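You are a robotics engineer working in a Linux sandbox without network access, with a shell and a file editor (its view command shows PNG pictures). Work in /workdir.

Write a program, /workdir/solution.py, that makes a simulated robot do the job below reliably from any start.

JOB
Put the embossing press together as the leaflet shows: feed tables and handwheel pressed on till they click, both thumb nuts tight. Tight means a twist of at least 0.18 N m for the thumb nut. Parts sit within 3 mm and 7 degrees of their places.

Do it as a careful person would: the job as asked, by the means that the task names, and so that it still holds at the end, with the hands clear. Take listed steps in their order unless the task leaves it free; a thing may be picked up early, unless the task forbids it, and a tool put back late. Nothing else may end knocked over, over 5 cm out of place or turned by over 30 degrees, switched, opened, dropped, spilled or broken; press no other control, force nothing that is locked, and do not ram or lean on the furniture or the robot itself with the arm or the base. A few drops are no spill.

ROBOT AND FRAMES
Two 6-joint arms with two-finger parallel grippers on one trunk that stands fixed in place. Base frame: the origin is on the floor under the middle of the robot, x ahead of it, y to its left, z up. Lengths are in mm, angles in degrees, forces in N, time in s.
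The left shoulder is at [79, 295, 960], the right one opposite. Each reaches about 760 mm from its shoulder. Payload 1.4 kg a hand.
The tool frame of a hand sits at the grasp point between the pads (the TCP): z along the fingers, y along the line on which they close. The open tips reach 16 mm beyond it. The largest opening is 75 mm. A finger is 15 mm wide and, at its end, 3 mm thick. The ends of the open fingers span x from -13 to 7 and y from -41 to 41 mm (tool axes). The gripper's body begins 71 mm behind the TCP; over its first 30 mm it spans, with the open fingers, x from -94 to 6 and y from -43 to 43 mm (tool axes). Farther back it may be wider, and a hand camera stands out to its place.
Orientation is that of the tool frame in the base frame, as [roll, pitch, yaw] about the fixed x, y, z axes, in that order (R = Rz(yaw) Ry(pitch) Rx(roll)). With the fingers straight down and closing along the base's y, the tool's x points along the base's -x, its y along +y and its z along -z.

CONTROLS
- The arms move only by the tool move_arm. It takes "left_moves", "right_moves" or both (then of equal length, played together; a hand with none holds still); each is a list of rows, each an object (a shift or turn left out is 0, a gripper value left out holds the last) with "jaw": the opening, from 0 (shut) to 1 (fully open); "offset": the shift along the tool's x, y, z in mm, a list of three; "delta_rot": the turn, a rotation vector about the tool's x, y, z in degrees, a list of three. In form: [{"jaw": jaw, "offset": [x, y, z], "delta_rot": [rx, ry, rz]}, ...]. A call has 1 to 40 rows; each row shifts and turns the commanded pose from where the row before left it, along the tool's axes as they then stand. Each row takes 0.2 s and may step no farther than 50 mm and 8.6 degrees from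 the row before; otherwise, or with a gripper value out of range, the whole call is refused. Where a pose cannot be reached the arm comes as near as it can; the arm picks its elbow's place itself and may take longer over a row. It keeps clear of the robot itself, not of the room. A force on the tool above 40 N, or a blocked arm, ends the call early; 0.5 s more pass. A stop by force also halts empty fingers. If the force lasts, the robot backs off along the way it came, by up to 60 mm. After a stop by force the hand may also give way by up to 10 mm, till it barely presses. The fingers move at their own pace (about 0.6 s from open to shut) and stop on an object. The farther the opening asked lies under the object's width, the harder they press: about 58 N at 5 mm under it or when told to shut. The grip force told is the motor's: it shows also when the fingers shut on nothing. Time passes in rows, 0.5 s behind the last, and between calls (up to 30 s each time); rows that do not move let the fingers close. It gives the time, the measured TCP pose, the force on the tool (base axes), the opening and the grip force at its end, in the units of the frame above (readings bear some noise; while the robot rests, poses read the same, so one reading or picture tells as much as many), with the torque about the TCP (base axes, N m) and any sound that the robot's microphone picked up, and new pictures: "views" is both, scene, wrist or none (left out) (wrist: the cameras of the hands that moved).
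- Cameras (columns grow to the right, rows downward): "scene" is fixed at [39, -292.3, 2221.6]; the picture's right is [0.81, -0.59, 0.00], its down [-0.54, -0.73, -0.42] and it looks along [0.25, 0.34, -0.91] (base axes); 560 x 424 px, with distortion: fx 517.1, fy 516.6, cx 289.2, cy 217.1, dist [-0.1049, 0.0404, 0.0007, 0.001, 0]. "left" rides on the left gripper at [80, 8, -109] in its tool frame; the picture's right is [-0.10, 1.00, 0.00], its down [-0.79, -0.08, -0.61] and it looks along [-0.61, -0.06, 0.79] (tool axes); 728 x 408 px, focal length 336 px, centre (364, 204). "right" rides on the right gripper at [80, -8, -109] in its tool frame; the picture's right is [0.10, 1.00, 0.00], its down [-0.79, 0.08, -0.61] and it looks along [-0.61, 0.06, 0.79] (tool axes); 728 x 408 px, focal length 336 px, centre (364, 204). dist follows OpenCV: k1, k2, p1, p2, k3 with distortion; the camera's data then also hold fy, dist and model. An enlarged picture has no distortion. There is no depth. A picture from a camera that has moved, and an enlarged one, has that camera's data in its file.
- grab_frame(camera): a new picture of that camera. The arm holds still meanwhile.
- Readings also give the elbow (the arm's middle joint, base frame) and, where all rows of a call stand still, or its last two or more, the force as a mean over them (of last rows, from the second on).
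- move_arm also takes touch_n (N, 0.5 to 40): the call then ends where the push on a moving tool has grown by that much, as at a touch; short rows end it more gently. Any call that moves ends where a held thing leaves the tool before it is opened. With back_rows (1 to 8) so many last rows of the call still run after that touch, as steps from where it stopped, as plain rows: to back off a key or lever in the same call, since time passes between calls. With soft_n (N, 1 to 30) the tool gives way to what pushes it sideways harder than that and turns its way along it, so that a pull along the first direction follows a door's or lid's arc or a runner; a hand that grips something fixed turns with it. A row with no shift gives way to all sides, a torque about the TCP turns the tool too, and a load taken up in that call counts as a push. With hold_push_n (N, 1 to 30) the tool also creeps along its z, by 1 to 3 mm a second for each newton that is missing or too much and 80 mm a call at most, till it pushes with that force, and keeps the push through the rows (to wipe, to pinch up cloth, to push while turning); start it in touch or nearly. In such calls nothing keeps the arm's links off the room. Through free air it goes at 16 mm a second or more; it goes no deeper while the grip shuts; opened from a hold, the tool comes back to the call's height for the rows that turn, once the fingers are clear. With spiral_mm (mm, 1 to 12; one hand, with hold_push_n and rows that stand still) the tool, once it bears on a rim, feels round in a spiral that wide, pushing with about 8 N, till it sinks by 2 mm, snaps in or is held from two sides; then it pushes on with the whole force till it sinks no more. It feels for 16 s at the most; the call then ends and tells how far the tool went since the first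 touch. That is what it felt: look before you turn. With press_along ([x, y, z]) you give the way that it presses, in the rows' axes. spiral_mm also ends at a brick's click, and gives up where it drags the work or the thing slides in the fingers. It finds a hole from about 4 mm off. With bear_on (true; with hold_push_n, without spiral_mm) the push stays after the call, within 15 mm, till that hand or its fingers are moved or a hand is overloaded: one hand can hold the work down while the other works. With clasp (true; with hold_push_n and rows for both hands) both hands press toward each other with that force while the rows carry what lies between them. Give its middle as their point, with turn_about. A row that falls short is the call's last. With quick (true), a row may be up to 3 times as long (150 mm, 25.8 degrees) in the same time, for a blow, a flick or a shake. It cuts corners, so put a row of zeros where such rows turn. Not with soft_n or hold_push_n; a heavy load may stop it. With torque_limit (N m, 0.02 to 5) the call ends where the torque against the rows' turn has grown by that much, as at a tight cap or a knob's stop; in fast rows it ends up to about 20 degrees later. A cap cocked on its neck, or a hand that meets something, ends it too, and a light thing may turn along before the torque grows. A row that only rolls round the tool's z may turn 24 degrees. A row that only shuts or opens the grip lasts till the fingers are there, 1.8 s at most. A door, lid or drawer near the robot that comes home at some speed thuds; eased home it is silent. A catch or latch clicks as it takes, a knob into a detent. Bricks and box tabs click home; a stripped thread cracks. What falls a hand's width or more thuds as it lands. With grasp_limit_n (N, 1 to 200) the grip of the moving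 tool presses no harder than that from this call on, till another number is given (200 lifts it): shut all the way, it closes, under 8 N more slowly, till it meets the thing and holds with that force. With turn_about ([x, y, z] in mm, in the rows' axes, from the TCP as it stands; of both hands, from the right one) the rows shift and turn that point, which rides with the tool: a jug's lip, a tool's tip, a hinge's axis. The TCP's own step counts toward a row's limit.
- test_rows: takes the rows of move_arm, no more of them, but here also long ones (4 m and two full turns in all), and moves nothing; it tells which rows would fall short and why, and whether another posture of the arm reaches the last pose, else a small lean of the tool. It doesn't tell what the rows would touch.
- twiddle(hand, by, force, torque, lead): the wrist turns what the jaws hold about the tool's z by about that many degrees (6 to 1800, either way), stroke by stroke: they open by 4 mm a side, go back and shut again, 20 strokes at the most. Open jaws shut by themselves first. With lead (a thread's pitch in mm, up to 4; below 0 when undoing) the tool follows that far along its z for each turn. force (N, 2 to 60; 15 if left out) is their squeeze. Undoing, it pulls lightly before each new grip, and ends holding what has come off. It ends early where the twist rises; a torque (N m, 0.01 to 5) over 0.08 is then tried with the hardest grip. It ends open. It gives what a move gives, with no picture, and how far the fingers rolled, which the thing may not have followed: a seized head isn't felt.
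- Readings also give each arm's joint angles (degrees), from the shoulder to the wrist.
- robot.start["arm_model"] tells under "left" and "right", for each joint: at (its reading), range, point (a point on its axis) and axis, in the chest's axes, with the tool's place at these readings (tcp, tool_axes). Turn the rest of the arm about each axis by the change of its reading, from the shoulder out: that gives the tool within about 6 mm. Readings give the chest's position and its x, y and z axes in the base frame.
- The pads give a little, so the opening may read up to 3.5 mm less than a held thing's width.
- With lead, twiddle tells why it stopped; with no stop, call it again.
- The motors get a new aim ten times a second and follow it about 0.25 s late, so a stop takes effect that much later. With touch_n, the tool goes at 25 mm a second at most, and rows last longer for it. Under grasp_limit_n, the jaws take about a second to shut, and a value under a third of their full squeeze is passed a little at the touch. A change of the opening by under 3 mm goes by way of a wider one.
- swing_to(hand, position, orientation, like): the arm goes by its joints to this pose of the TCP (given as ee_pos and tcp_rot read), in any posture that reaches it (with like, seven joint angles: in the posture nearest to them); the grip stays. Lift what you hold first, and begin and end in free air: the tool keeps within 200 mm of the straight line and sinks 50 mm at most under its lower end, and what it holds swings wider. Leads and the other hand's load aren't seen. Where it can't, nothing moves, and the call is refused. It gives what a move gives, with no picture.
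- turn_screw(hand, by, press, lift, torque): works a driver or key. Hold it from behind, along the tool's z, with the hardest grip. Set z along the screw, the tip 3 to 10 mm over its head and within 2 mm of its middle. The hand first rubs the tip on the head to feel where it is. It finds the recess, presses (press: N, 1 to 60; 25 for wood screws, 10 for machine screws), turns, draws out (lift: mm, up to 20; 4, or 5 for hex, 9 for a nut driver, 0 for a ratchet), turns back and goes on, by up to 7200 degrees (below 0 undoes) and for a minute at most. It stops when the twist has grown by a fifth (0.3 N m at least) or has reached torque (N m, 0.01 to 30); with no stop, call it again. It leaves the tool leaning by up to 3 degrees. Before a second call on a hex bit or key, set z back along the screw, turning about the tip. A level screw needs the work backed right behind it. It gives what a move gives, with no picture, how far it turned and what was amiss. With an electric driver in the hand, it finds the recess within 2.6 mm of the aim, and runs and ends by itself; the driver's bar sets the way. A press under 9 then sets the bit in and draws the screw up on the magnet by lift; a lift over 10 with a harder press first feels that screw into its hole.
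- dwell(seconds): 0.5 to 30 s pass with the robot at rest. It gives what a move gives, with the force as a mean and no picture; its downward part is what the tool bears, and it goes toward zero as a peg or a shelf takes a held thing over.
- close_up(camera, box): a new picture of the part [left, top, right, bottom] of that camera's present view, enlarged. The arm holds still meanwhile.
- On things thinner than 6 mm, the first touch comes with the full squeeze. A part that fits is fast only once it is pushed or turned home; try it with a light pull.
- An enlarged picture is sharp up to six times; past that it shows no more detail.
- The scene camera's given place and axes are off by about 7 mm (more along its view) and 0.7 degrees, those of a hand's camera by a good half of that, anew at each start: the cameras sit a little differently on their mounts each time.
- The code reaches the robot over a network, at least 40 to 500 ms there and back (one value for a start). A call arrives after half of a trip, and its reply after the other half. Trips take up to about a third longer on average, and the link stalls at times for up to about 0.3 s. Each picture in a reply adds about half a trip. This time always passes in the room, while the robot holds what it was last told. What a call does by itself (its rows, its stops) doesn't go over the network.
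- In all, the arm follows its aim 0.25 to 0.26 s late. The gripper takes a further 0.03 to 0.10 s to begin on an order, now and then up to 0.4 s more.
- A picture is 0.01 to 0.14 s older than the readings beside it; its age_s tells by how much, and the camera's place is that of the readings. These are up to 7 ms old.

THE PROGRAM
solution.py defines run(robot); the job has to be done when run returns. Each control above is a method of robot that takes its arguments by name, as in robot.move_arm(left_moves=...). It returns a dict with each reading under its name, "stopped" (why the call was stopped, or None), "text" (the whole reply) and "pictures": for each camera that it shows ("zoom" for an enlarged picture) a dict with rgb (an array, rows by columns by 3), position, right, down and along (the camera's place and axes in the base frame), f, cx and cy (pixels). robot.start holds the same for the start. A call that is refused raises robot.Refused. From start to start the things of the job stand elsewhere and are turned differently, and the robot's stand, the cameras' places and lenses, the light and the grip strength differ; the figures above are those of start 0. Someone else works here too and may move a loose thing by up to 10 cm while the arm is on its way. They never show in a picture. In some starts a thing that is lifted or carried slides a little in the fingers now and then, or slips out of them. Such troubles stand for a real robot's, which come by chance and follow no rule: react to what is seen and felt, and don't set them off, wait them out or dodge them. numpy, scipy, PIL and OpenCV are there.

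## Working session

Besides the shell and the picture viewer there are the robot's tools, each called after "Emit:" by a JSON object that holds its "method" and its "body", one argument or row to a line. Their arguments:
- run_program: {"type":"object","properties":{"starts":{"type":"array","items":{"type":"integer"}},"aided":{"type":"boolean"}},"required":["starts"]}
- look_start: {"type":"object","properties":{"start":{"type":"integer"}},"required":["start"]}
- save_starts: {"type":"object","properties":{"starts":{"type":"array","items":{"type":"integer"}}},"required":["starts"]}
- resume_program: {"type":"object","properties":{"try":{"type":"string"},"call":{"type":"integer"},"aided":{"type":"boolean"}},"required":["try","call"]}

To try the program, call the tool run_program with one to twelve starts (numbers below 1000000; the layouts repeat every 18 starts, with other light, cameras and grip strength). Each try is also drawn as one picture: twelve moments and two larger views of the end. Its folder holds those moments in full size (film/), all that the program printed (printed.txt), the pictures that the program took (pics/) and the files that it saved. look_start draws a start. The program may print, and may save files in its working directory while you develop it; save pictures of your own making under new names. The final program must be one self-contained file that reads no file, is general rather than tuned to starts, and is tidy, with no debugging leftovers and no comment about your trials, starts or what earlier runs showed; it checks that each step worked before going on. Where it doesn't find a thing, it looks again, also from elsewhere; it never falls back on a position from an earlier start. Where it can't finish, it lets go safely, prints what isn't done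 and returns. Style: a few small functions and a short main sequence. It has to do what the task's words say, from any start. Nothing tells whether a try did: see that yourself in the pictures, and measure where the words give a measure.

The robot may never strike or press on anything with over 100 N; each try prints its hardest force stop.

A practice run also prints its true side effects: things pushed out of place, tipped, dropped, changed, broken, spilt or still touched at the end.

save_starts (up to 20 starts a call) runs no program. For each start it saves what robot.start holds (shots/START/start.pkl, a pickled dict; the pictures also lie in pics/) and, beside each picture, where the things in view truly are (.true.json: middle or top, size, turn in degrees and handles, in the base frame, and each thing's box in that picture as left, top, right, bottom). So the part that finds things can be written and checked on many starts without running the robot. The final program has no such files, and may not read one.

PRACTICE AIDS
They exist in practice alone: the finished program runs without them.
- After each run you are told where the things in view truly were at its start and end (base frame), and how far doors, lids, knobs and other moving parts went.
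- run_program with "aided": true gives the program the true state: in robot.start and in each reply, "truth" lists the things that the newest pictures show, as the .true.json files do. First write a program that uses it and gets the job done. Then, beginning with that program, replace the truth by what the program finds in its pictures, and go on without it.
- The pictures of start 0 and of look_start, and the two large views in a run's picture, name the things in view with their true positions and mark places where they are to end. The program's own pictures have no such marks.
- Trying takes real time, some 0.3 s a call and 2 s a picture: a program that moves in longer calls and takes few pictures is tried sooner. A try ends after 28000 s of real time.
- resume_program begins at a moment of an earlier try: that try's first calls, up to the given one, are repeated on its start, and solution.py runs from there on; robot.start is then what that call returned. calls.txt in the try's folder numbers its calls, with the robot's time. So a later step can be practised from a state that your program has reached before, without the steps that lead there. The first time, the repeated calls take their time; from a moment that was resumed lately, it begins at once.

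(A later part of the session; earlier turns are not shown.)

```bash
cd /workdir; cat src/60* src/70*
```

```text
# ---------------------------------------------------------------- what is where

KIT = {"bridge": 1, "wheel": 1, "brass": 1, "table": 2, "steel": 1, "nut": 2, "block": 2}
CRADLED = ("bridge", "wheel", "brass", "steel")
WORKPLACE = np.array([440, 0, BOARD_HEIGHT])    # in front of the robot
STATIONS = [(0, -10, 150, 0), (1, -10, -210, 0), (1, 20, -120, 70), (0, 20, 120, -70), (1, -60, -30, 0), (0, -60, 0, 0),
            (1, 20, -280, -60), (0, 0, 220, 50), (1, 60, -200, 100), (0, 60, 0, -100)]   # hand, x and y on the board, yaw


class Scene:
    """The hands, and all that they have found."""

    def __init__(self, robot):
        self.hands = [Hand(robot, side) for side in ("left", "right")]
        self.board, self.frame, self.press = Part("board", None), Part("frame", None), SHAPES["frame"]
        self.loose, self.seated, self.rests, self.sightings = [], [], [], []
        self.job = self.trouble = None      # the fitting under way, and what has yet to be mended
        self.vain = 0                       # searches in a row that left a part missing

    def things(self, but=None):
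        """The (shape, pose) of all that stands on the table."""
        parts = [part for part in (self.frame, *self.loose) if part is not but and part.grip is None and part.T is not None]
        seated = [(part.shape, self.frame.T @ part.seat) for part in self.seated if but is not self.frame]
        return [(part.shape, part.T) for part in parts] + seated

    def obstacles(self, but=None):
        return [(SHAPES[name], self.board.T) for name in ("bench", "board", "leaflet")] + self.things(but)

    def missing(self, kind):
        return KIT[kind] - sum(part.kind == kind for part in self.loose + self.seated)

    def seat(self, part, seat):
        part.seat = seat
        self.loose.remove(part)
        self.seated.append(part)
        self.press = joined([(self.frame.shape, np.eye(4))] + [(part.shape, part.seat) for part in self.seated])

    def forget(self, part):
        if part in self.loose and part.grip is None:
            self.loose.remove(part)
            self.job = None

    def make_way_for(self, hand):
        self.hands[hand is self.hands[0]].park()

    def visit(self, hand, target, yaw=0, distance=400):
        """Bring a hand's camera to bear on a place; tells whether it could."""
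        T = hand.viewpoint(np.array(target, float), yaw, distance)
        if T is not None:
            self.make_way_for(hand)
            hand.travel(T)
        return T is not None

    def survey(self):
        """Find the board and the frame, and learn from them how far the arms misread."""
        front = sum(self.calibrate(hand) for hand in self.hands)
        if self.frame.T is None or not front:
            raise Trouble("the press frame was not found")
        if front < 0:
            self.frame.T = self.frame.T @ turn("z", 180)
        return True

    def take_stock(self):
        self.search()
        self.rests += [(part.shape, part.T) for part in self.loose if part.kind in CRADLED]
        return True

    def calibrate(self, hand):
        """Look at the board and the frame from several sides. Gives the evidence for the frame's front."""
        for x, y, yaw in ((0, 60, 0), (60, -60, 0), (-60, 120, -40), (0, 0, 40)):
            middle = WORKPLACE if self.board.T is None else self.board.T[:3, 3]
            if self.visit(hand, middle + [x, y * hand.sign, 0], yaw * hand.sign, 450):
                found = spot_board(hand.look())
                if found.score > 0.4 and found.count > 190:
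                    self.learn(hand, self.board, found)
                    if self.frame.T is not None or self.find_press(hand):
                        break
        evidence = 0
        for yaw in (-10, -95) if self.frame.T is not None else ():
            if self.visit(hand, self.frame.T[:3, 3] + 30 * UP, yaw * hand.sign, 290):
                view, found = self.sight_press(hand, 30)
                if found.score > SURE + 0.05:
                    evidence += lettering(view, found.T)
                    self.learn(hand, self.frame, found)
        return evidence

    def learn(self, hand, landmark, found):
        """Add a sighting, and adjust the joints' biases and the landmarks to all sightings."""
        spread = np.linalg.inv(found.weight / 12 + np.eye(6) * 1e-4) + np.diag(np.repeat([1.5, np.radians(0.4)], 3) ** 2)
        self.sightings.append((hand, hand.q, landmark, inv(hand.pose) @ found.T, np.linalg.cholesky(np.linalg.inv(spread)).T))
        if landmark.T is None:
            landmark.T = found.T
        marks = [mark for mark in (self.board, self.frame) if mark.T is not None]

        def unpack(x):
            x = x.reshape(-1, 6)
            return dict(zip(self.hands, x)), {mark: nudge(mark.T, step) for mark, step in zip(marks, x[2:])}

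        def misfit(x):
            bias, at = unpack(x)
            errors = [root @ gap(tool_pose(q + bias[arm], arm.shoulder) @ seen, at[mark]) for arm, q, mark, seen, root in self.sightings]
            level = [(at[mark][2] - [0, 0, 1, BOARD_HEIGHT]) / [tilt, tilt, 1, 2] for mark, tilt in zip(marks, (0.001, 0.03))]
            return np.concatenate(errors + level + [bias[arm] / [1, 1, 1, 3, 3, 3] for arm in self.hands])

        start = np.concatenate([arm.bias for arm in self.hands] + [np.zeros(6)] * len(marks))
        bias, at = unpack(least_squares(misfit, start, x_scale="jac", max_nfev=12).x)
        for arm in self.hands:
            arm.bias = bias[arm]
        for mark in marks:
            mark.T = at[mark]

    def sight_press(self, hand, reach, focus=None):
        """A picture of the press, and its fit near where it is expected."""
        view = hand.look(apply(self.frame.T, self.press.corners if focus is None else focus), 10 + reach)
        hiding = [(part.shape, hand.pose @ part.grip) for part in self.loose if part is hand.held]
        return view, locate(view, self.press, self.frame.T, reach, hiding)

    def find_press(self, hand):
        """Search the hand's view for the press; tells whether it is there."""
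        for place in blobs(hand.look(), "frame", self.board.T, (), 2):
            view = hand.look(place + box(-90, 90, -90, 90, -25, 70), 0)
            found = recognise(view, "frame", self.press, place, self.board.T, ())
            if found.score > SURE + 0.05:
                flipped = self.frame.T is not None and found.T[:3, 0] @ self.frame.T[:3, 0] < 0
                self.frame.T = found.T @ turn("z", 180 * flipped)
                return True
        return False

    def search(self, near=None):
        """Look from one place after another until no part is missing, and again from close by where there is doubt."""
        aside = 25 * ((self.vain + 1) % 3 - 1)
        stations = [(self.hands[k], apply(self.board.T, (x + aside, y - aside, 0)), yaw + aside) for k, x, y, yaw in STATIONS]
        if near is not None:
            stations.insert(0, (self.hands[int(near[1] < 0)], [*near[:2], BOARD_HEIGHT], aside))
        doubts, checked = [], []
        for k, (hand, target, yaw) in enumerate(stations):
            if any(map(self.missing, KIT)) and self.visit(hand, target, yaw):
                doubts += self.scan(hand)
            least = 0.3 if k == len(stations) - 1 else 0.45 if k > 3 else 0.65 if k else 1
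            for trust, place, kind in sorted(doubts, key=lambda doubt: -doubt[0]):
                new = all(kind != other or np.linalg.norm(place - there) > 30 for other, there in checked)
                if least < trust < 1 and new and self.missing(kind):
                    checked.append((kind, place))
                    self.look_closer(kind, place)
        self.vain = (self.vain + 1) * any(map(self.missing, KIT))

    def scan(self, hand):
        """Examine all that has the colour of a missing part in a hand's view."""
        wide = hand.look()
        doubts = [(*self.examine(hand, wide, kind, place, 1), kind)
                  for kind in KIT for place in blobs(wide, kind, self.board.T, self.things(), 8) if self.missing(kind)]
        self.rests += [(SHAPES["rest"], shift(*place[:2], BOARD_HEIGHT))
                       for place in blobs(wide, "rest", self.board.T, self.things() + self.rests, 4)]
        return doubts

    def look_closer(self, kind, place):
        hands, enough = self.hands[::1 if place[1] > 0 else -1], max(0.6, 0.8 - 0.07 * self.vain)
        for hand, yaw in product(hands, (0, -70)):
            if self.visit(hand, place, yaw * hand.sign, 290):
                trust, place = self.examine(hand, hand.look(), kind, place, enough)
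                if not 0.4 < trust < enough or yaw:
                    return

    def examine(self, hand, wide, kind, place, enough):
        """Look at a place enlarged, and take note of a part that is clearly there. Gives the trust in it and its place."""
        shape, known = SHAPES[kind], self.things() + [(SHAPES["trunk"], LEVEL)]
        view = hand.look(place + box(-1, 1, -1, 1, -0.3, 0.3) * (shape.radius + 10), 5)
        found = recognise(view, kind, shape, place, self.board.T, known)
        hanging = floor_gap(shape, found.T, self.board.T)
        T = raised_along_sight(view, found.T, -hanging)
        if abs(hanging) > 22 or clearance(shape, T, self.things(), 1) < -3:
            return 0, place
        trust = belief(view, kind, found, known, board_colour(wide, self.board.T))
        if kind == "wheel":
            T, square = cap_outward(view, T)
            trust = trust if square > 0.3 else min(trust, 0.66)
        if trust >= enough:
            self.loose.append(Part(kind, T))
        return trust, apply(T, shape.middle)


# ---------------------------------------------------------------- picking and placing

def plan_seating(scene, part, seats, limit):
    """The cheapest move of a part straight into one of these seats."""
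    kind, frame = KINDS[part.kind], scene.frame.T
    way, goals = frame[:3, :3] @ kind.way, np.array([frame @ seat @ stance for seat in seats for stance in kind.stances])
    lifts = [way * height for height in (kind.release, kind.release + 12, kind.entry + 14)]
    prices = dict.fromkeys(scene.hands, 0)
    for hand in prices if part.kind == "nut" else ():
        lengths = np.repeat([len(stroke(hand, frame @ seat)) for seat in seats], len(kind.stances))
        prices[hand] = np.where(lengths > 9, ((29 - lengths) / 3) ** 2, np.inf)
    move = plan_move(part, working_grasps(part.kind), goals, prices, lifts, scene.obstacles(part), limit, kind.roll)
    move.seat = move.hand and inv(frame) @ move.goal
    return move


def layings(scene, part, rests=(LEVEL,), others=()):
    """Poses in which a part may be laid on the bare board: some way apart, in front of the robot or toward its own side."""
    taken, side = [*scene.things(part), *scene.rests, *others], 200 * np.sign(part.T[1, 3])
    spots = apply(scene.board.T, list(product(range(-88, 89, 22), range(-264, 265, 22), [0])))
    yaw, poses = np.degrees(np.arctan2(scene.frame.T[1, 0], scene.frame.T[0, 0])), []
    for aside, rest in product((0, 45, -45, 90), rests):
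        T, chosen = lying(part.shape, turn("z", yaw + aside) @ rest, 0), []
        room = np.array([clearance(part.shape, moved(T, spot), taken, 45) for spot in spots])
        room = np.minimum(room, np.linalg.norm(spots - scene.frame.T[:3, 3], axis=1) - 80 - min(part.shape.half[:2]))
        for y in (0, side) * 3:
            cost = (45 - room).clip(min=0) * 6 + np.linalg.norm(spots[:, :2] - [340, y], axis=1)
            chosen += islice((spots[k] for k in np.argsort(cost)
                              if room[k] > 10 and all(np.linalg.norm(spots[k] - spot) > 50 for spot in chosen)), 1)
        poses += [moved(T, spot) for spot in chosen]
    return [moved(T, -UP * floor_gap(part.shape, T, scene.board.T)) for T in poses]


def plan_staging(scene, part, seats, limit):
    """The cheapest move of a part to a bare place from which it goes in at less than the limit, or failing that onto another side."""
    kind, goals, prices, start = KINDS[part.kind], [], [], part.T
    tips = [LEVEL] + [turn(axis, degrees) for axis in "xy" for degrees in (14, -14) if start[2, 2] < 0.5]
    for part.T in layings(scene, part):
        onward, floor = plan_seating(scene, part, seats, limit).cost, apply(part.T, part.shape.corners)[:, 2].min()
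        for tip, stance in product(tips, kind.stances) if onward < np.inf else ():
            goals.append(moved(lying(part.shape, pose(R=part.T[:3, :3]) @ tip @ stance, floor), [*part.T[:2, 3], 0]))
            prices.append(onward + 3 * (tip is not LEVEL))
    part.T = start
    if start[2, 2] < -0.5:
        sides = layings(scene, part, [turn(axis, degrees) for axis in "xy" for degrees in (100, -100)])
        goals, prices = goals + sides, prices + [40] * len(sides)
    return plan_move(part, grasps(part.kind), goals, dict.fromkeys(scene.hands, prices), [0 * UP, 30 * UP], scene.obstacles(part))


def cheapest(moves):
    return min(moves, key=lambda move: move.cost, default=Move())


def choose(scene, kind, seats):
    """The next move for a part of this kind: straight in if that is comfortable, else by way of the board."""
    parts = [part for part in scene.loose if part.kind == kind]
    if not parts:
        raise Trouble(f"no {kind} was found")
    direct = cheapest(plan_seating(scene, part, seats, np.inf) for part in parts)
    if direct.hand and direct.cost < KINDS[kind].comfort + 8 * direct.part.laid:
        return direct
    staging = cheapest(plan_staging(scene, part, seats, min(18, direct.cost - 5)) for part in parts)
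    if not staging.hand and not direct.hand:
        raise Lost(parts[0], f"no {kind} can be reached")
    return staging if staging.hand else direct


def look_before_picking(scene, move):
    """Measure from close by where a part lies. Small parts may prove to lie on another side than it seemed."""
    part, known = move.part, scene.things(move.part)
    view = move.hand.look(apply(move.start, part.shape.corners), 35)
    found = locate(view, part.shape, move.start, 18, known, (10, 10, 8, 5, 5, 8))
    if part.shape.radius < 25:
        other = recognise(view, part.kind, part.shape, found.T[:3, 3], scene.board.T, known)
        if merit(view, part.shape, other, known) > 1.12 * merit(view, part.shape, found, known):
            found = other
    if found.score < SURE or merit(view, part.shape, found, known) < 0.5 * LOOKS[part.kind].clear:
        raise Lost(part, f"the {part.kind} is not where it was")
    part.T = min((found.T @ stance for stance in KINDS[part.kind].stances[:4 * (part.kind == "block") or 1]),
                 key=lambda T: apart(T, move.start)[1])
    distance, degrees = apart(part.T, move.start)
    if distance > 17 or degrees > 14:
        part.T = raised_along_sight(view, part.T, max(0, -floor_gap(part.shape, part.T, scene.board.T)))
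        raise Trouble(f"the {part.kind} lies otherwise than it seemed")


def pick(scene, move):
    """Take a part and make sure that it is held."""
    hand, part, grasp = move.hand, move.part, move.grasp
    across = (move.start @ grasp.take)[:3, 1]
    way = unit(UP - across * across[2])
    scene.make_way_for(hand)
    hand.descend(moved(move.start @ grasp.take, way * HOVER), grasp.opening)
    look_before_picking(scene, move)
    hand.land(part.T @ grasp.take, 2, way, up=10, side=1, tolerance=2)
    hand.jaws(0)
    if not -3.5 < hand.width - grasp.width < 2:
        hand.jaws(grasp.opening)
        raise Lost(part, f"the fingers missed the {part.kind}")
    part.grip, hand.held, hand.heard = inv(grasp.T), part, ""
    part.grip[[0, 2], 3] = (inv(hand.pose) @ part.T)[[0, 2], 3]
    return way


def lift(hand, way):
    hand.glide([moved(hand.pose, way * 24)], 6)
    hand.rise()


def let_go(hand, opening):
    """Hand the weight over, open, and draw the fingers out straight."""
    part, hand.held = hand.held, None
    part.T, part.grip, here = hand.pose @ part.grip, None, hand.pose
    hand.glide([here] * 3)
    hand.jaws(opening)
    hand.glide([moved(here, UP * 30)], 4)


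def put_down(hand, goal):
    """Set the held part on the board."""
    tool = goal @ inv(hand.held.grip)
    hand.descend(moved(tool, UP * 8))
    hand.glide([moved(tool, -UP * 3)], 2)
    part = hand.held
    let_go(hand, min(75, hand.width + 14))
    part.T, part.laid = goal, part.laid + 1


def lay_down(scene, hand):
    """Set the held part on a bare place, upright if it can be, else the way it hangs."""
    hand.rise()
    part, hanging = hand.held, pose(R=(hand.pose @ hand.held.grip)[:3, :3])
    for rest, stances in ((LEVEL, KINDS[part.kind].stances), (hanging, [LEVEL])):
        goals = np.array([T @ stance for T in layings(scene, part, [rest]) for stance in stances]).reshape(-1, 4, 4)
        tools = goals @ inv(part.grip)
        _, k = roomiest(hand, tools, strain(hand, tools, [0 * UP, 30 * UP]), np.inf, [0 * UP], (round(hand.width) + 14,), scene.obstacles())
        if k is not None:
            return put_down(hand, goals[k])
    put_down(hand, part.T)


def frame_discomfort(scene, T):
    """How awkward it is to work on a frame that stands so. Best it is near both arms and turned toward the right one."""
    middle, *studs = (np.array([np.linalg.norm(point[:2] - hand.shoulder[:2]) for hand in scene.hands])
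                      for point in apply(T, [(0, 0, 0), (50, 13.5, 0), (-50, -13.5, 0)]))
    yaw, costs = np.degrees(np.arctan2(T[1, 0], T[0, 0])), []
    for price, scales, handiest in ((4, (20, 60), -118), (0, (60, 20), -62)):
        skew = abs((yaw - handiest + 90) % 180 - 90)
        excess = np.r_[(middle - 445) / scales, (np.min(studs, axis=1) - 465) / 12, (350 - T[0, 3]) / 50, (skew - 13) / 13]
        costs.append(price + (excess.clip(min=0) ** 2).sum())
    return min(costs) + (yaw > 0)


def shut_off(scene, part, T):
    """Whether a frame that stands so keeps the hands from a far part."""
    if any(np.linalg.norm(part.T[:2, 3] - hand.shoulder[:2]) < 560 for hand in scene.hands):
        return False
    choices, lifts = grasps(part.kind), [0 * UP, HOVER * UP]
    tools = np.unique([(part.T @ stance @ grasp.take).round(4) + 0 for stance in KINDS[part.kind].stances for grasp in choices], axis=0)
    obstacles = [(SHAPES["bench"], scene.board.T), (SHAPES["berth"], T)]
    return all(roomiest(hand, tools, strain(hand, tools, lifts), np.inf, lifts, (choices[0].opening,), obstacles)[1] is None
               for hand in scene.hands)


def plan_carry(scene, ignored=()):
    """The cost, the move and the path that bring the frame to a handier place, if there is one."""
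    frame, fixed = scene.frame, [(SHAPES[name], scene.board.T) for name in ("bench", "board", "leaflet")]
    parts = [(part.shape, part.T) for part in scene.loose if part not in ignored]

    def hindrance(T):
        return 30 * sum(shut_off(scene, part, T) for part in scene.loose if part not in ignored)

    goals = [scene.board.T @ shift(x, y, 0.8) @ turn("z", yaw)
             for x, y, yaw in product(range(-77, 78, 14), range(-168, 169, 14), (-105, -90, -75, -60, -45, 105, 120, 135))]
    costs = [frame_discomfort(scene, T) + np.dot(apart(T, frame.T), (0.004, 0.008)) for T in goals]
    choice = frame_discomfort(scene, frame.T) + hindrance(frame.T) - 1.5, None, None
    for k in np.argsort(costs):
        if costs[k] >= choice[0]:
            break
        room = clearance(frame.shape, goals[k], parts + scene.rests, 45)
        cost = costs[k] + ((45 - room) / 16) ** 2
        if room > 8 and cost < choice[0] - 0.2 and (cost := cost + hindrance(goals[k])) < choice[0] - 0.2:
            move = plan_move(frame, working_grasps("frame"), goals[k], dict.fromkeys(scene.hands, 0), [0 * UP, 30 * UP],
                             fixed + parts)
            for height in (8, 25, 42, 60) if move.hand else ():
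                path = [moved(T, UP * height) for T in [frame.T, *between(frame.T, goals[k], 11, 6)]]
                if (move.hand.margin(np.array(path) @ move.grasp.T).min() > 3
                        and all(clearance(frame.shape, T, parts + scene.rests, 6) >= 6 for T in path[1:])):
                    choice = cost, move, path
                    break
    return choice


def plan_clearing(scene, cost):
    """The move that takes a small part out of the frame's way, if that gains enough against this cost."""
    small = [part for part in scene.loose if part.shape.radius < 25]
    least, carry, _ = plan_carry(scene, small)
    if not small or not carry or least > cost - (4 if scene.seated else 20):
        return Move()
    berth, moves = [(SHAPES["berth"], carry.goal)], []
    for part in small:
        if clearance(part.shape, part.T, berth, 20) < 20 or shut_off(scene, part, carry.goal):
            goals = [T @ stance for T in layings(scene, part, others=berth) if clearance(part.shape, T, berth, 30) >= 30
                     for stance in KINDS[part.kind].stances]
            prices = dict.fromkeys(scene.hands, [np.linalg.norm(T[:2, 3] - [340, 0]) / 25 + (T[0, 3] - 340) / 15 for T in goals])
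            moves.append(plan_move(part, grasps(part.kind), goals, prices, [0 * UP, 30 * UP], scene.obstacles(part)))
    return cheapest(moves)


def set_frame_down(scene, hand):
    """Lower the frame onto the board where it hangs, and let go. The arm stalls when the board takes the weight."""
    T = hand.pose @ scene.frame.grip
    with suppress(Trouble):
        hand.glide([moved(hand.pose, UP * min(0, scene.board.T[2, 3] - 1.5 - T[2, 3]))], 5)
    let_go(hand, hand.width + KINDS["frame"].slack)


def carry_frame(scene, move, path):
    hand = move.hand
    pick(scene, move)
    tools = [T @ inv(scene.frame.grip) for T in path]
    tools[0] = moved(hand.pose, path[0][:3, 3] - move.start[:3, 3])
    with suppress(Trouble):
        hand.glide([hand.pose, hand.pose, tools[0], *tools, moved(tools[-1], move.goal[:3, 3] - path[-1][:3, 3])], 12, 7)
    set_frame_down(scene, hand)
    refind_press(scene, hand)


def position_frame(scene):
    """One move toward a place where the arms reach all the frame's seats. Tells whether it stands well enough."""
    cost, carry, path = plan_carry(scene)
    clearing = plan_clearing(scene, cost)
    if clearing.hand:
        lift(clearing.hand, pick(scene, clearing))
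        put_down(clearing.hand, clearing.goal)
    elif carry:
        carry_frame(scene, carry, path)
    return not (clearing.hand or carry)


def refind_press(scene, hand):
    """Look for the press where it was, and then all over the board."""
    for arm, yaw, distance in ((hand, 0, 290), *product(scene.hands, (-10, -70), [400])):
        if scene.visit(arm, scene.frame.T[:3, 3] + 30 * UP, yaw * arm.sign, distance):
            found = scene.sight_press(arm, 25)[1]
            if found.score > SURE + 0.05:
                scene.frame.T = found.T
                return
            if scene.find_press(arm):
                return
    raise Trouble("the press was not found")
```

```bash
cd /workdir; cat src/80* src/90*
```

```text
# ---------------------------------------------------------------- putting parts in

TIGHT = 0.42        # N m as read at the wrist, whose own friction is up to 0.1
LIGHT_GRIP = 8      # N: enough to run a nut down, too little to strip it
ASIDE = [(0, 0), (1.2, 0), (-1.2, 0), (0, 1.2), (0, -1.2), (2.4, 0), (-2.4, 0), (0, 0)]


class Fitting:
    """A part on its way into its seat."""

    def __init__(self, scene, move):
        self.scene, self.hand, self.part, self.grasp, self.seat = scene, move.hand, move.part, move.grasp, move.seat
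        self.kind = KINDS[self.part.kind]
        self.level = 0      # how high over its seat the part stands once it is let go

    @property
    def way(self):
        return self.scene.frame.T[:3, :3] @ self.kind.way

    def place(self, height):
        """The part's pose at a height over its seat."""
        return moved(self.scene.frame.T @ self.seat, self.way * height)

    def tool(self, height):
        return self.place(height) @ inv(self.part.grip)

    def height(self, T=None):
        """How far a pose, or else the held part, is from the seat along the way in."""
        return gap(self.hand.pose @ self.part.grip if T is None else T, self.place(0))[:3] @ self.way

    def gauge(self, reach=5):
        """Measure in one picture how the part sits in the fingers and where the press stands."""
        scene, hand, shape = self.scene, self.hand, self.part.shape
        press, held, axes = [(scene.press, scene.frame.T)], hand.pose @ self.part.grip, hand.pose[:3, :3]
        view = hand.look(np.vstack([apply(held, shape.corners), apply(scene.frame.T, box(-60, 60, -50, 50, 12, 70))]), reach)
        starts = [(0, 0, 0), (2.5, 2, 0), (-2.5, -2, 0), (2, -2.5, 0), (-2, 2.5, 0)] + [(0, 0, 7), (0, 0, -7)] * (reach > 8)
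        found = best(fit(view, shape, nudge(held, np.r_[axes @ (x, 0, z), axes[:, 1] * np.radians(tilt)]), (3, 1, 3, 1.5, 6, 2.5),
                         axes, press, (8, 4, 2, 1.2), expected=held) for x, z, tilt in starts)
        frame = locate(view, scene.press, scene.frame.T, reach, [(shape, found.T)])
        if found.score < 0.4 or frame.score < 0.4:
            raise Trouble(f"the {self.part.kind} can't be made out over the press")
        self.part.grip, scene.frame.T = inv(hand.pose) @ found.T, frame.T

    def approach(self):
        """Bring the part to just short of the press, with a look on the way down."""
        def short():
            return moved(self.tool(self.kind.entry + 13), UP * 25 * (1 - self.way[2]))

        self.hand.travel(self.hand.raised(short()))
        found = self.scene.sight_press(self.hand, 18)[1]
        if found.score > SURE + 0.05 and found.count > 300:
            self.scene.frame.T = found.T
        self.hand.descend(short())
        self.gauge(18)
        if self.hand.margin(self.tool(self.kind.release), STRETCHED) < 0:
            raise Trouble(f"the {self.part.kind} has shifted in the fingers")

    def hover(self, goal):
        """Come to a pose that depends on the measurements, until these agree."""
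        for _ in range(3):
            self.hand.land(goal(), 3, self.way, up=6)
            self.gauge()
            miss = gap(goal(), self.hand.pose)[:3]
            if np.linalg.norm(miss - self.way * (miss @ self.way)) < 1:
                return

    def back_out(self, height):
        self.hand.glide([moved(self.hand.pose, self.way * max(0, height - self.height()))], 4)

    def peck(self):
        """Lower the part lightly, a little to one side each time that it meets the rim. Yields each time that it is in."""
        for ahead, across in ASIDE:
            y = self.hand.pose[:3, 1]
            aside = ahead * np.cross(self.way, y) + across * y
            self.hover(lambda: moved(self.tool(self.kind.entry + 2.5), aside))
            self.hand.glide([moved(self.tool(self.kind.sunk - 3), aside)], 2, push=-1.5 * self.way)
            if self.height() < self.kind.sunk:
                yield
            self.back_out(self.kind.entry + 3)
        raise Trouble(f"the {self.part.kind} does not go in")

    def press(self):
        """Push harder and harder until it clicks."""
        here = self.hand.pose
        for force in (3, 6, 9, 13, 18):
            if not self.hand.clicked:
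                self.hand.glide([here] * 3, push=-force * self.way, rest=1)

    def holds(self):
        """Pull lightly; tells whether the press holds the part."""
        here = self.hand.pose
        self.hand.glide([moved(here, 4 * self.way)], 2, push=1.5 * self.way, rest=1)
        return gap(self.hand.pose, here)[:3] @ self.way < 2.5

    def draw_out(self):
        """Take the held part clear of the press; tells whether it came."""
        if apart(self.hand.pose, self.tool(0))[0] < self.kind.entry + 8:
            if self.hand.clicked or self.holds():
                return False
            self.back_out(self.kind.entry + 13)
        return True

    def release(self):
        self.level = self.height() * (self.part.kind == "nut")
        let_go(self.hand, min(75, self.grasp.width + self.kind.slack))

    def sight(self, reach, doubt=(2, 2, 3, 2, 2, 2), focus=None):
        """Look at the press and at the part that has been let go in it. Gives its pose if it shows."""
        scene, turns = self.scene, (0, 10, 20) if self.part.kind == "nut" else (0,)
        view, frame = scene.sight_press(self.hand, reach, focus)
        if frame.score > 0.4 and frame.count > 150:
            scene.frame.T = frame.T
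        found = best(fit(view, self.part.shape, self.place(self.level + up) @ turn("z", yaw), doubt, screens=[(scene.press, scene.frame.T)])
                     for up, yaw in product((0, 3), turns))
        return found.T if found.score > 0.4 and found.count > 40 else None

    def sightings(self):
        """The poses in which the part shows, from where the hand is and then from other sides."""
        seen = False
        for yaw in (None, -70, 0, 70):
            if yaw is None or self.scene.visit(self.hand, self.place(0)[:3, 3], yaw * self.hand.sign, 260):
                T = self.sight(5 if apart(self.hand.pose, self.place(0))[0] < 70 else 18)
                if T is not None:
                    self.part.T, seen = T, True
                    yield T
        if not seen:
            raise Lost(self.part, f"the {self.part.kind} is not in the press")


def insert_table(job):
    next(job.peck())
    job.release()


def click_table(job):
    """Press it home from above with the fingertips."""
    hand = job.hand
    for _ in range(2):
        if not hand.clicked:
            top = moved(job.place(0) @ job.grasp.T, UP * 20.2)
            hand.jaws(6)
            hand.descend(moved(top, UP * 4), tries=2, tolerance=1.5)
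            hand.glide([top], 2)
            job.press()
            hand.glide([moved(top, UP * 20)], 4)
    if not hand.clicked:
        next(job.sightings())
        raise Misfit("the feed table does not click")


def insert_roller(job):
    """Lead it in with its near end low, so that its collars find their way between the uprights."""
    def dipped(height, back, degrees=6):
        T = job.place(height)
        near = T[:3, 0] * np.sign(T[:3, 0] @ job.hand.pose[:3, 0])
        end = T[:3, 3] + 43 * near
        return pose(end - back * near) @ spin(np.cross(UP, near) * np.radians(degrees)) @ pose(-end) @ job.tool(height)

    entry = job.kind.entry
    for _ in range(3):
        job.hover(lambda: dipped(entry + 2, 3))
        job.hand.glide([dipped(entry - 8, 3), dipped(entry - 9, -2.5)], 2)
        job.hand.glide([dipped(entry - 20, -2, 4), job.tool(job.kind.release + 1)], 4)
        job.gauge()
        if job.height() < job.kind.release + 6 and apart(job.hand.pose, job.tool(0))[1] < 4:
            return job.release()
        job.back_out(entry + 6)
    raise Trouble(f"the {job.part.kind} roller does not go in")


def insert_loosely(job):
    """A bearing block or the bridge."""
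    for _ in job.peck():
        job.hand.glide([job.tool(job.kind.release)], 4)
        if job.height() < job.kind.release + 4:
            return job.release()


def confirm(job):
    """See that a part that nothing holds sits in its place, and a roller level."""
    for T in islice(job.sightings(), 2):
        slope = np.degrees(abs(T[:3, 0] @ job.way)) * (job.part.kind in ("steel", "brass"))
        if apart(T, job.place(0))[0] < 3.3 and slope < 1.5:
            return
    raise Misfit(f"the {job.part.kind} does not sit right")


def start_nut(job):
    """Turn it on its stud until the thread has taken it."""
    hand = job.hand
    for _ in job.peck():
        tools = np.array([job.place(job.height()) @ turn("z", -yaw) @ inv(job.part.grip) for yaw in np.arange(0, 300, 7.5)])
        tools = list(tools[:max(2, np.argmax(hand.margin(tools, STRETCHED) < 5))])
        hand.glide(tools[1:], 20, 8, push=-1.5 * UP, rest=1)
        here = hand.pose
        if job.holds():
            hand.glide([here] * 2)
            job.level = job.height()
            job.part.T, job.part.grip, hand.held = hand.pose @ job.part.grip, None, None
            return
        hand.glide([moved(here, 8 * UP)])
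        hand.glide([moved(T, 8 * UP) for T in tools[::-1]], 20, 8)


def wind_back(job):
    """Open, go back to the start of a stroke and look how high the nut stands. Gives the stroke."""
    hand, opening = job.hand, job.grasp.width + job.kind.slack
    if apart(hand.pose, job.place(job.level))[0] > 25:
        job.level = job.height(next(job.sightings()))
        hand.descend(nut_stroke(job)[0], opening)
    hand.jaws(opening)
    tools = nut_stroke(job)
    hand.glide([T for T in tools[::-1] if hand.solve(T)[5] < hand.q[5]] or tools[:1], 20, 8)
    hand.trim += 0.5 * (hand.solve(tools[0]) - hand.q)
    T = job.sight(8, (0.5, 0.5, 3, 2, 2, 10), apply(job.place(0), box(-35, 35, -35, 35, -40, 15)))
    if T is None:
        raise Trouble("the thumb nut does not show on its stud")
    job.level, job.part.T = job.height(T), T
    return nut_stroke(job)


def nut_stroke(job):
    tools = stroke(job.hand, job.place(job.level))
    if len(tools) < 4:
        raise Trouble("the thumb nut is out of reach")
    return tools


def tighten(job):
    """Turn slowly with the full grip; tells whether the twist came up."""
    hand, stud = job.hand, job.place(0)
    hand.jaws(0)
    T, lead = hand.pose, joints(hand.aim, hand.shoulder) - hand.q
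    while hand.margin(T, STRETCHED) > 3 and apart(T, hand.pose)[1] < 10:
        degrees = np.clip((TIGHT + 0.05 - hand.torque[2]) / np.radians(STIFFNESS[5] / 1000), 0.7, 2.5)
        T = stud @ turn("z", -degrees) @ inv(stud) @ T
        hand.follow([tool_pose(hand.solve(T) + lead, hand.shoulder)], rest=1)
        if hand.torque[2] > TIGHT:
            hand.glide([hand.pose] * 2)
            return True
    return False


def drive_nut(job):
    """Run it down with a light grip, stroke by stroke, and tighten it by measure."""
    hand = job.hand
    for _ in range(30):
        before, tools = job.level, wind_back(job)
        hand.glide(tools[:1] * 2)
        if before - job.level > 0.3 or job.level > 2:
            hand.jaws(0, LIGHT_GRIP)
            hand.glide(tools[1:], 20, 8, push=-UP, rest=1)
        elif tighten(job):
            hand.jaws(job.grasp.width + job.kind.slack)
            return hand.glide([moved(hand.pose, 30 * UP)], 4)
    raise Trouble("the thumb nut does not get tight")


def insert_wheel(job):
    """Slide it onto the stub and push until it clicks."""
    for _ in job.peck():
        job.hand.glide([job.tool(0)], 2)
        job.press()
        if job.hand.clicked:
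            return job.release()


def confirm_click(job):
    if not job.hand.clicked:
        raise Lost(job.part, f"the {job.part.kind} has not clicked")


# ---------------------------------------------------------------- the job

@dataclass
class Step:
    """A step of the leaflet: `insert` ends with the part let go in the press, `finish` makes sure of it."""
    title: str
    kind: str
    insert: Callable
    finish: Callable
    seats: list


def both(seat):
    return [seat, turn("z", 180) @ seat]


STEPS = [Step("feed tables", "table", insert_table, click_table, both(shift(0, 37.1, 27.5))),
         Step("steel roller", "steel", insert_roller, confirm, [shift(z=30.2)]),
         Step("bearing blocks", "block", insert_loosely, confirm, both(shift(50, 0, 44.7))),
         Step("brass roller", "brass", insert_roller, confirm, [shift(z=59.2)]),
         Step("bridge bar", "bridge", insert_loosely, confirm, [shift(z=77.2)]),
         Step("thumb nuts", "nut", start_nut, drive_nut, both(shift(50, 13.5, 95.2))),
         Step("handwheel", "wheel", insert_wheel, confirm_click, [shift(75, 0, 30.2)])]


def free_seats(scene, step):
    return [seat for seat in step.seats if all(apart(seat, part.seat)[0] > 5 for part in scene.seated)]


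def install(scene, step):
    """One move: a part goes into a free seat, or to where it can be taken better. Tells whether the step is done."""
    if not scene.job:
        move = choose(scene, step.kind, free_seats(scene, step))
        lift(move.hand, pick(scene, move))
        if move.seat is None:
            put_down(move.hand, move.goal)
            return False
        scene.job = Fitting(scene, move)
        scene.job.approach()
        step.insert(scene.job)
    step.finish(scene.job)
    scene.seat(scene.job.part, scene.job.seat)
    scene.job = None
    return not free_seats(scene, step)


def free_hand(scene, hand):
    """Let go of whatever a hand holds, where it is safe, and lift the hand clear."""
    hand.note(hand.robot.dwell(seconds=0.5))
    part = hand.held
    if part is scene.frame:
        set_frame_down(scene, hand)
    elif part and hand.empty:
        part.T, part.grip, hand.held = hand.pose @ part.grip, None, None
        if not scene.job or apart(part.T, scene.job.place(0))[0] > 80:
            scene.forget(part)
    elif part and scene.job and not scene.job.draw_out():
        scene.job.release()
    elif part:
        scene.job = None
        lay_down(scene, hand)
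    elif hand.squeeze > 3:
        hand.jaws(hand.width + 14)
    hand.rise()


def recover(scene):
    """Get back to a state that is known."""
    trouble, hand = scene.trouble, min(scene.hands, key=lambda hand: hand.parked)
    where = hand.pose[:3, 3]
    if isinstance(trouble, Misfit):
        scene.job = None
    if isinstance(trouble, Lost):
        scene.forget(trouble.part)
    for arm in scene.hands:
        free_hand(scene, arm)
    if scene.frame.T is not None:
        refind_press(scene, hand)
        scene.search(where)
    scene.trouble = None


def persist(scene, action, tries):
    """Repeat an action until it reports that its work is done, with a recovery after each trouble."""
    for _ in range(tries):
        try:
            if scene.trouble:
                recover(scene)
            if action():
                return True
        except Exception as trouble:
            print(f"Trouble: {trouble}.")
            scene.trouble = trouble
    return False


def withdraw(scene):
    for hand in scene.hands:
        for _ in range(3):
            with suppress(Exception):
                if not hand.parked:
                    free_hand(scene, hand)
                    hand.park()


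def run(robot):
    scene, todo = Scene(robot), list(STEPS)
    found = persist(scene, scene.survey, 3) and persist(scene, scene.take_stock, 3)
    while found and todo:
        if todo[0].kind in ("table", "steel"):
            persist(scene, lambda: position_frame(scene), 9)
        if not persist(scene, lambda: install(scene, todo[0]), 14):
            break
        todo.pop(0)
    withdraw(scene)
    print(f"Not done: {', '.join(step.title for step in todo)}." if todo else "The press is put together.")
```

```bash
cd /workdir; cp -r src dev/src_019; python3 - <<'E'
import sys; sys.path.insert(0,'dev')
from ed import *
E
cat dev/ed.py; sed -i 's/apply(job.place(0), box(-35, 35, -35, 35, -40, 15))/apply(job.seat, box(-35, 35, -35, 35, -40, 15))/' src/80_fitting.py; grep -n "box(-35" src/80_fitting.py; grep -v 'recognise\|plausible' runs/019_start212/log.txt | head -120 | cut -c1-260
```

```text
import glob
def sub(a,b,n=1):
    hits=[f for f in sorted(glob.glob('/workdir/src/*.py')) if a in open(f).read()]
    assert len(hits)==1 and open(hits[0]).read().count(a)==n,(a[:80],hits)
    s=open(hits[0]).read(); open(hits[0],'w').write(s.replace(a,b))
def cut(a,z,b):
    """replace from a up to (not including) z"""
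    hits=[f for f in sorted(glob.glob('/workdir/src/*.py')) if a in open(f).read()]
    assert len(hits)==1,(a,hits); s=open(hits[0]).read(); assert s.count(a)==1,a
    i=s.index(a); j=s.index(z,i+1) if z else len(s); open(hits[0],'w').write(s[:i]+b+s[j:])
217:    T = job.sight(8, (0.5, 0.5, 3, 2, 2, 10), apply(job.seat, box(-35, 35, -35, 35, -40, 15)))
     7 #5 look left o001_wide [-38.1   6.2  84.   80.5  -0.6 -37.8]
     7 #5 board 0.59 173 [330.2 -57.6 766.2  -5.8   0.6] true[345.0, -50.0, 765.0] y-90.0 t0 err[-14.9  -7.7  -1.8]
    10 #8 look left o002_wide [-45.8  11.8  84.   63.9  -2.  -45.4]
    10 #8 board 0.6 159 [342.8 -52.1 765.7  -5.8   0.4] true[345.0, -50.0, 765.0] y-90.0 t0 err[-2.2 -2.1 -2.3]
    13 #11 look left o003_wide [-23.3 -12.6 101.4  81.1   0.7  16.1]
    13 #11 board 0.51 243 [321.1 -57.9 764.2  -5.4   0.4] true[345.0, -50.0, 765.0] y-90.0 t0 err[-23.9  -7.9  -3.8]
    13 #11    learn left [-0.  -0.  -0.  -0.2  0.1 -0. ] board [323.  -59.9 766.   -5.4   0. ] frame False
    13 #12 look left o004_wide [-23.3 -12.6 101.4  81.1   0.7  16.1]
    20 #16 locate frame 30 0.8 1543 moved [20.1  5.1  2.  -0.8 -0.3 -0.2] true[437.0, -38.0, 813.0] y166.0 t2 err[ -1.6 -15.    2.5] o006_l_frame 0.5s
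    20 #16    lettering 0
    20 #16    learn left [-0.   0.2  0.1 -1.1 -0.  -0. ] board [328.7 -60.8 766.   -5.4   0. ] frame [439.  -55.5 766.2 160.6   1.8]
    24 #19 locate frame 30 0.74 1651 moved [1.6 5.7 0.1 0.2 0.1 0.3] true[437.0, -38.0, 813.0] y166.0 t2 err[  3.7 -11.7   1. ] o007_l_frame 0.5s
    24 #19    lettering 0.23
    24 #19    learn left [-0.   0.1  0.2 -0.9 -0.6 -3.7] board [344.5 -56.1 765.8  -1.7   0. ] frame [441.1 -48.6 766.3 164.5   2. ]
    36 #24 look right o008_wide [ 42.1 -17.7 104.7  83.4   1.4  41.9]
    36 #24 board 0.47 289 [352.    1.5 786.3  -2.7   3.7] true[345.0, -50.0, 765.0] y-90.0 t0 err[ 7.1 51.4 18.3]
    36 #24    learn right [-1.3 -0.7  0.4  4.9 -0.8  2.2] board [327.9 -47.9 764.7  -4.3   0. ] frame [441.2 -39.  767.3 162.1   2.2]
    42 #27 locate frame 30 0.74 1554 moved [-25.4  -3.7   3.9   1.8   2.3  -0.8] true[437.0, -38.0, 813.0] y166.0 t2 err[-20.6  -5.    5.6] o009_l_frame 0.5s
    42 #27    lettering 0
    42 #27    learn right [-1.1 -0.5  0.9  3.7  0.4 -0.9] board [329.4 -50.2 764.7  -1.2   0. ] frame [424.7 -45.1 767.2 164.9   3.3]
    46 #30 locate frame 30 0.7 1624 moved [-2.3  0.2  1.6  0.6  0.5 -0.1] true[437.0, -38.0, 813.0] y166.0 t2 err[-14.2  -7.    3.4] o010_l_frame 0.5s
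    46 #30    lettering 0
    46 #30    learn right [-1.  -0.4  0.9  3.5  0.5 -1. ] board [329.3 -49.6 764.5  -0.9   0. ] frame [423.7 -44.3 767.2 165.2   3.5]
    58 #35 look left o011_wide [-41.2   2.3  94.7  81.6   1.3 -36.4]
    82 #55 look right o027_wide [  9.8 -12.9 106.4  82.4  -0.7   9.7]
    82 #70 CLOSER bridge [ 216.5 -334.1  769.8]
   100 #73 look right o043_wide [-12.9  -8.1 124.5  69.   -0.2 -32.6]
   100 #74 CLOSER wheel [ 321.1 -295.5  788.2]
   104 #77 look right o045_wide [  0.6  -2.6 115.1  63.9  -0.6   0.5]
   109 #81 look right o047_wide [  0.3  -1.1 113.4  63.6  -0.5 -69.4]
   112 #85 look right o049_wide [ 16.1   4.2  91.1  80.7  -0.6 -53.9]
   112 #93 CLOSER block [ 445.  -163.7  770.1]
   124 #96 look right o058_wide [19.8 29.6 78.9 67.6 -0.7 19.9]
   135 #102 look left o060_wide [-30.9  12.9  82.4  83.1   1.2  42.7]
   146 #107 look right o061_wide [54.4 -0.3 96.7 80.4 -0.7 54.6]
   162 #114 look left o064_wide [-65.7   3.6  96.3  69.2  -0.1 -61.2]
   174 #121 look right o067_wide [ 3.4 -3.2 99.4 80.5 -0.6 63.5]
   174 #122    have brass [404.3 135.4 779.3  89.8   1.7]
   174 #122    have table [224.7  -7.7 780.5  92.8   1.5]
   174 #122    have table [269.  184.5 780.8 -93.9   1.9]
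   174 #122    have steel [340.9 137.1 779.3 -91.3   5.7]
   174 #122    have nut [ 221.1 -125.8  774.7   -3.4    1.5]
   174 #122    have block [272.1 -13.1 773.9  12.8   2.6]
   174 #122    have nut [ 426.2 -321.5  774.7   -6.8    1.9]
   174 #122    have wheel [ 320.7 -298.1  788.1  -91.6    1.6]
   174 #122    have block [ 448.  -166.1  770.1   -7.7   38. ]
   174 #122    have bridge [ 216.5 -335.3  771.4   98.7    3. ]
   174 #122    frame [423.7 -44.3 767.2 165.2   3.5] rests [array([ 473.3, -415.8]), array([ 514.6, -430.4])] missing []
   174 #122 plan_carry 0 [423.7 -44.3 767.2 165.2   3.5] 1.82 frame left cost 2.8 w11.9 tilt-30 skew0 from [423.7 -44.3 767.2 165.2   3.5] to [392.5 -36.5 765.3 -75.9   0. ] STAGE 1.2s
   174 #122 plan_carry 4 [423.7 -44.3 767.2 165.2   3.5] 1.36 frame left cost 2.9 w11.9 tilt-30 skew0 from [423.7 -44.3 767.2 165.2   3.5] to [378.3 -50.3 765.3 -75.9   0. ] STAGE 0.6s
   174 #122 PICK frame left cost 2.8 w11.9 tilt-30 skew0 from [423.7 -44.3 767.2 165.2   3.5] to [392.5 -36.5 765.3 -75.9   0. ] STAGE
   188 #127     land left [ 0.4  0.6  0.7  0.  -0.   0. ]
   188 #128 locate frame 18 0.71 1050 moved [-1.6 -4.5  0.9 -0.4  0.2  0.1] true[437.0, -38.0, 813.0] y166.0 t2 err[-14.5 -10.8   2.8] o069_l_frame 0.5s
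   191 #129     land left [-0.  -0.7  1.2 -0.3 -0.1  0.1]
   193 #130    held width 11.9 grip [-0.6  0.  -0.5  0.   0.   0. ] q [-39.1  41.5  82.3  43.5  29.5  66.4]
   199 #131       carry miss [ -5.8 -16.9 -12.5  -2.5   0.3   0.1] lag [ 18.7 -16.8  42.9  -2.8  -8.3   0.2] w 12.1
   200 #132       carry miss [ -3.4  -1.7 -13.8  -0.1   0.7   0. ] lag [17.  -1.2 39.   0.5 -7.2 -0.4] w 12.1
   210 #139 locate frame 25 0.77 1522 moved [-3.5  1.5 -9.9 -3.   5.2  0.6] true[412.0, -7.0, 812.0] y-74.0 t3 err[-12.1  -6.5   1.2] o070_l_frame 0.4s
   210 #139 plan_carry 0 [399.5 -13.5 766.9 -75.5   4.2] -1.42 None 0.2s
   210 #139 plan_carry 4 [399.5 -13.5 766.9 -75.5   4.2] -1.42 None 0.2s
   210 #139 PICK table left cost 2.3 w58 tilt-10 skew0 from [269.  184.5 780.8 -93.9   1.9] to [437.3  -4.  791.6 -75.5   4.2] SEAT
   219 #143     land left [ 0.2 -0.1  1.2 -0.1 -0.3  0.1]
   219 #144 locate table 18 0.27 211 moved [ 3.8  2.6  9.4  1.  -1.5  8.7] true[180.0, 156.0, 781.0] y-90.0 t0 err[92.8 31.1  9.2] o071_l_table 0.2s
   219 #144 TROUBLE the table is not where it was | look_before_picking < pick < install < watched
   226 #150 locate frame 25 0.78 1592 moved [-2.1 -2.1 -0.9  0.1  0.1 -0.2] true[412.0, -7.0, 812.0] y-74.0 t3 err[-14.2  -8.6   0.2] o072_l_frame 0.3s
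   230 #153 look left o073_wide [-37.1 -13.2 108.   83.5   0.7 -52.2]
   239 #164 look left o082_wide [-41.    2.   94.9  81.9   0.9 -37.4]
   256 #177 look right o091_wide [  9.7 -13.1 106.4  82.2  -0.7   9.7]
   268 #188 look right o100_wide [ 16.3   4.   91.   80.9  -0.7 -53. ]
   268 #196 CLOSER table [159.8 -26.4 774.5]
   282 #199 look right o109_wide [ 70.9   4.8 110.3  61.   -0.9  70.6]
   295 #205 look left o111_wide [-31.   12.9  82.4  83.2   1.4  42.8]
   295 #213 CLOSER table [165.2 153.8 775.5]
   307 #216 look left o120_wide [-53.6 -20.8 133.4  66.3   1.2 -49.1]
   321 #222 look right o122_wide [54.5 -0.6 96.6 80.6 -0.7 54.4]
   342 #235 look left o131_wide [-65.4   3.8  96.2  69.4   0.1 -60.9]
   362 #248 look right o140_wide [ 3.2 -3.2 99.3 80.6 -0.7 63.2]
   379 #261 look left o149_wide [-34.1   2.9  94.2  81.3   1.2 -79.7]
   399 #274 look right o158_wide [  0.7  16.5  76.2  82.7  -0.6 -98.6]
   419 #287 look left o167_wide [-38.2  22.4  72.4  73.9   2.4  65.3]
   419 #295 CLOSER table [ 404.9 -125.3  783. ]
   438 #300 look right o176_wide [27.3 24.5 83.4 68.4 -0.8 27.3]
   438 #301    have brass [404.3 135.4 779.3  89.8   1.7]
   438 #301    have table [224.7  -7.7 780.5  92.8   1.5]
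   438 #301    have steel [340.9 137.1 779.3 -91.3   5.7]
   438 #301    have nut [ 221.1 -125.8  774.7   -3.4    1.5]
   438 #301    have block [272.1 -13.1 773.9  12.8   2.6]
   438 #301    have nut [ 426.2 -321.5  774.7   -6.8    1.9]
   438 #301    have wheel [ 320.7 -298.1  788.1  -91.6    1.6]
   438 #301    have block [ 448.  -166.1  770.1   -7.7   38. ]
   438 #301    have bridge [ 216.5 -335.3  771.4   98.7    3. ]
   438 #301    frame [397.4 -15.6 766.  -75.7   4.3] rests [array([ 473.3, -415.8]), array([ 514.6, -430.4]), array([404.3, 135.4]), array([340.9, 137.1]), array([ 320.7, -298.1]), array([ 216.5, -335.3]), array([292.1, 135.1]), array([297. ,  91.3]), array([ 
   438 #301 PICK table right cost 2.3 w58 tilt-10 skew0 from [224.7  -7.7 780.5 -87.2   1.5] to [435.3  -6.3 790.6 -75.7   4.3] SEAT
   446 #305     land right [-0.2  0.7  1.9  0.1 -0.   0. ]
   446 #306 locate table 18 0.58 200 moved [ 1.1  8.3 17.1  1.4 -4.2  7.3] true[180.0, -37.0, 781.0] y90.0 t0 err[45.9 37.6 16.6] o178_l_table 0.2s
   446 #306 TROUBLE the table is not where it was | look_before_picking < pick < install < watched
   454 #312 locate frame 25 0.71 1560 moved [-0.   0.5 -0.6  0.6 -0.2  0.2] true[412.0, -7.0, 812.0] y-74.0 t3 err[-14.2  -8.1  -0.3] o179_l_frame 0.4s
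   457 #315 look right o180_wide [64.6  5.4 89.3 81.  -0.3 40.5]
   477 #328 look left o189_wide [-44.3  14.2  80.8  83.4   1.4 -65. ]
   493 #341 look right o198_wide [ -3.1  -5.9 101.9  81.   -0.7 -27.3]
   493 #349 CLOSER table [165.7 -24.1 776.4]
   506 #352 look right o207_wide [ 70.3   4.8 109.2  61.4  -0.6  70. ]
   513 #356 look right o209_wide [ 10.3  13.5  80.   82.2  -0.5 -84.4]
   532 #369 look left o218_wide [-34.7  -0.5 102.   68.3   1.8  14.2]
   551 #382 look right o227_wide [41.9 -3.3 99.3 80.3 -0.9 17. ]
   572 #395 look left o236_wide [-65.   15.9  80.9  72.1  -0.3 -85.3]
   591 #408 look right o245_wide [-6.4 -1.5 96.9 80.4 -0.7 28.5]
   610 #421 look left o254_wide [ -37.5   -1.9  101.1   71.2   -0.7 -107.8]
   632 #434 look right o263_wide [  -5.     4.1   91.8   70.2   -2.1 -109.2]
   632 #442 CLOSER table [ 396.5 -136.9  785.7]
   647 #445 look right o272_wide [26.1 21.3 87.4 67.4 -0.8 26.1]
   659 #451 look left o274_wide [-40.8  26.7  66.8  74.9   2.1  37.9]
   659 #459 CLOSER table [169.4 164.4 775.4]
   674 #462 look left o283_wide [-50.2 -22.4 134.6  66.4   1.3 -45.6]
   674 #463 CLOSER table [ 421.8 -221.8  784.2]
   685 #468 look right o285_wide [12.5 20.9 88.1 67.2 -0.6 12.4]
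   685 #469    have brass [404.3 135.4 779.3  89.8   1.7]
   685 #469    have steel [340.9 137.1 779.3 -91.3   5.7]
   685 #469    have nut [ 221.1 -125.8  774.7   -3.4    1.5]
   685 #469    have block [272.1 -13.1 773.9  12.8   2.6]
```

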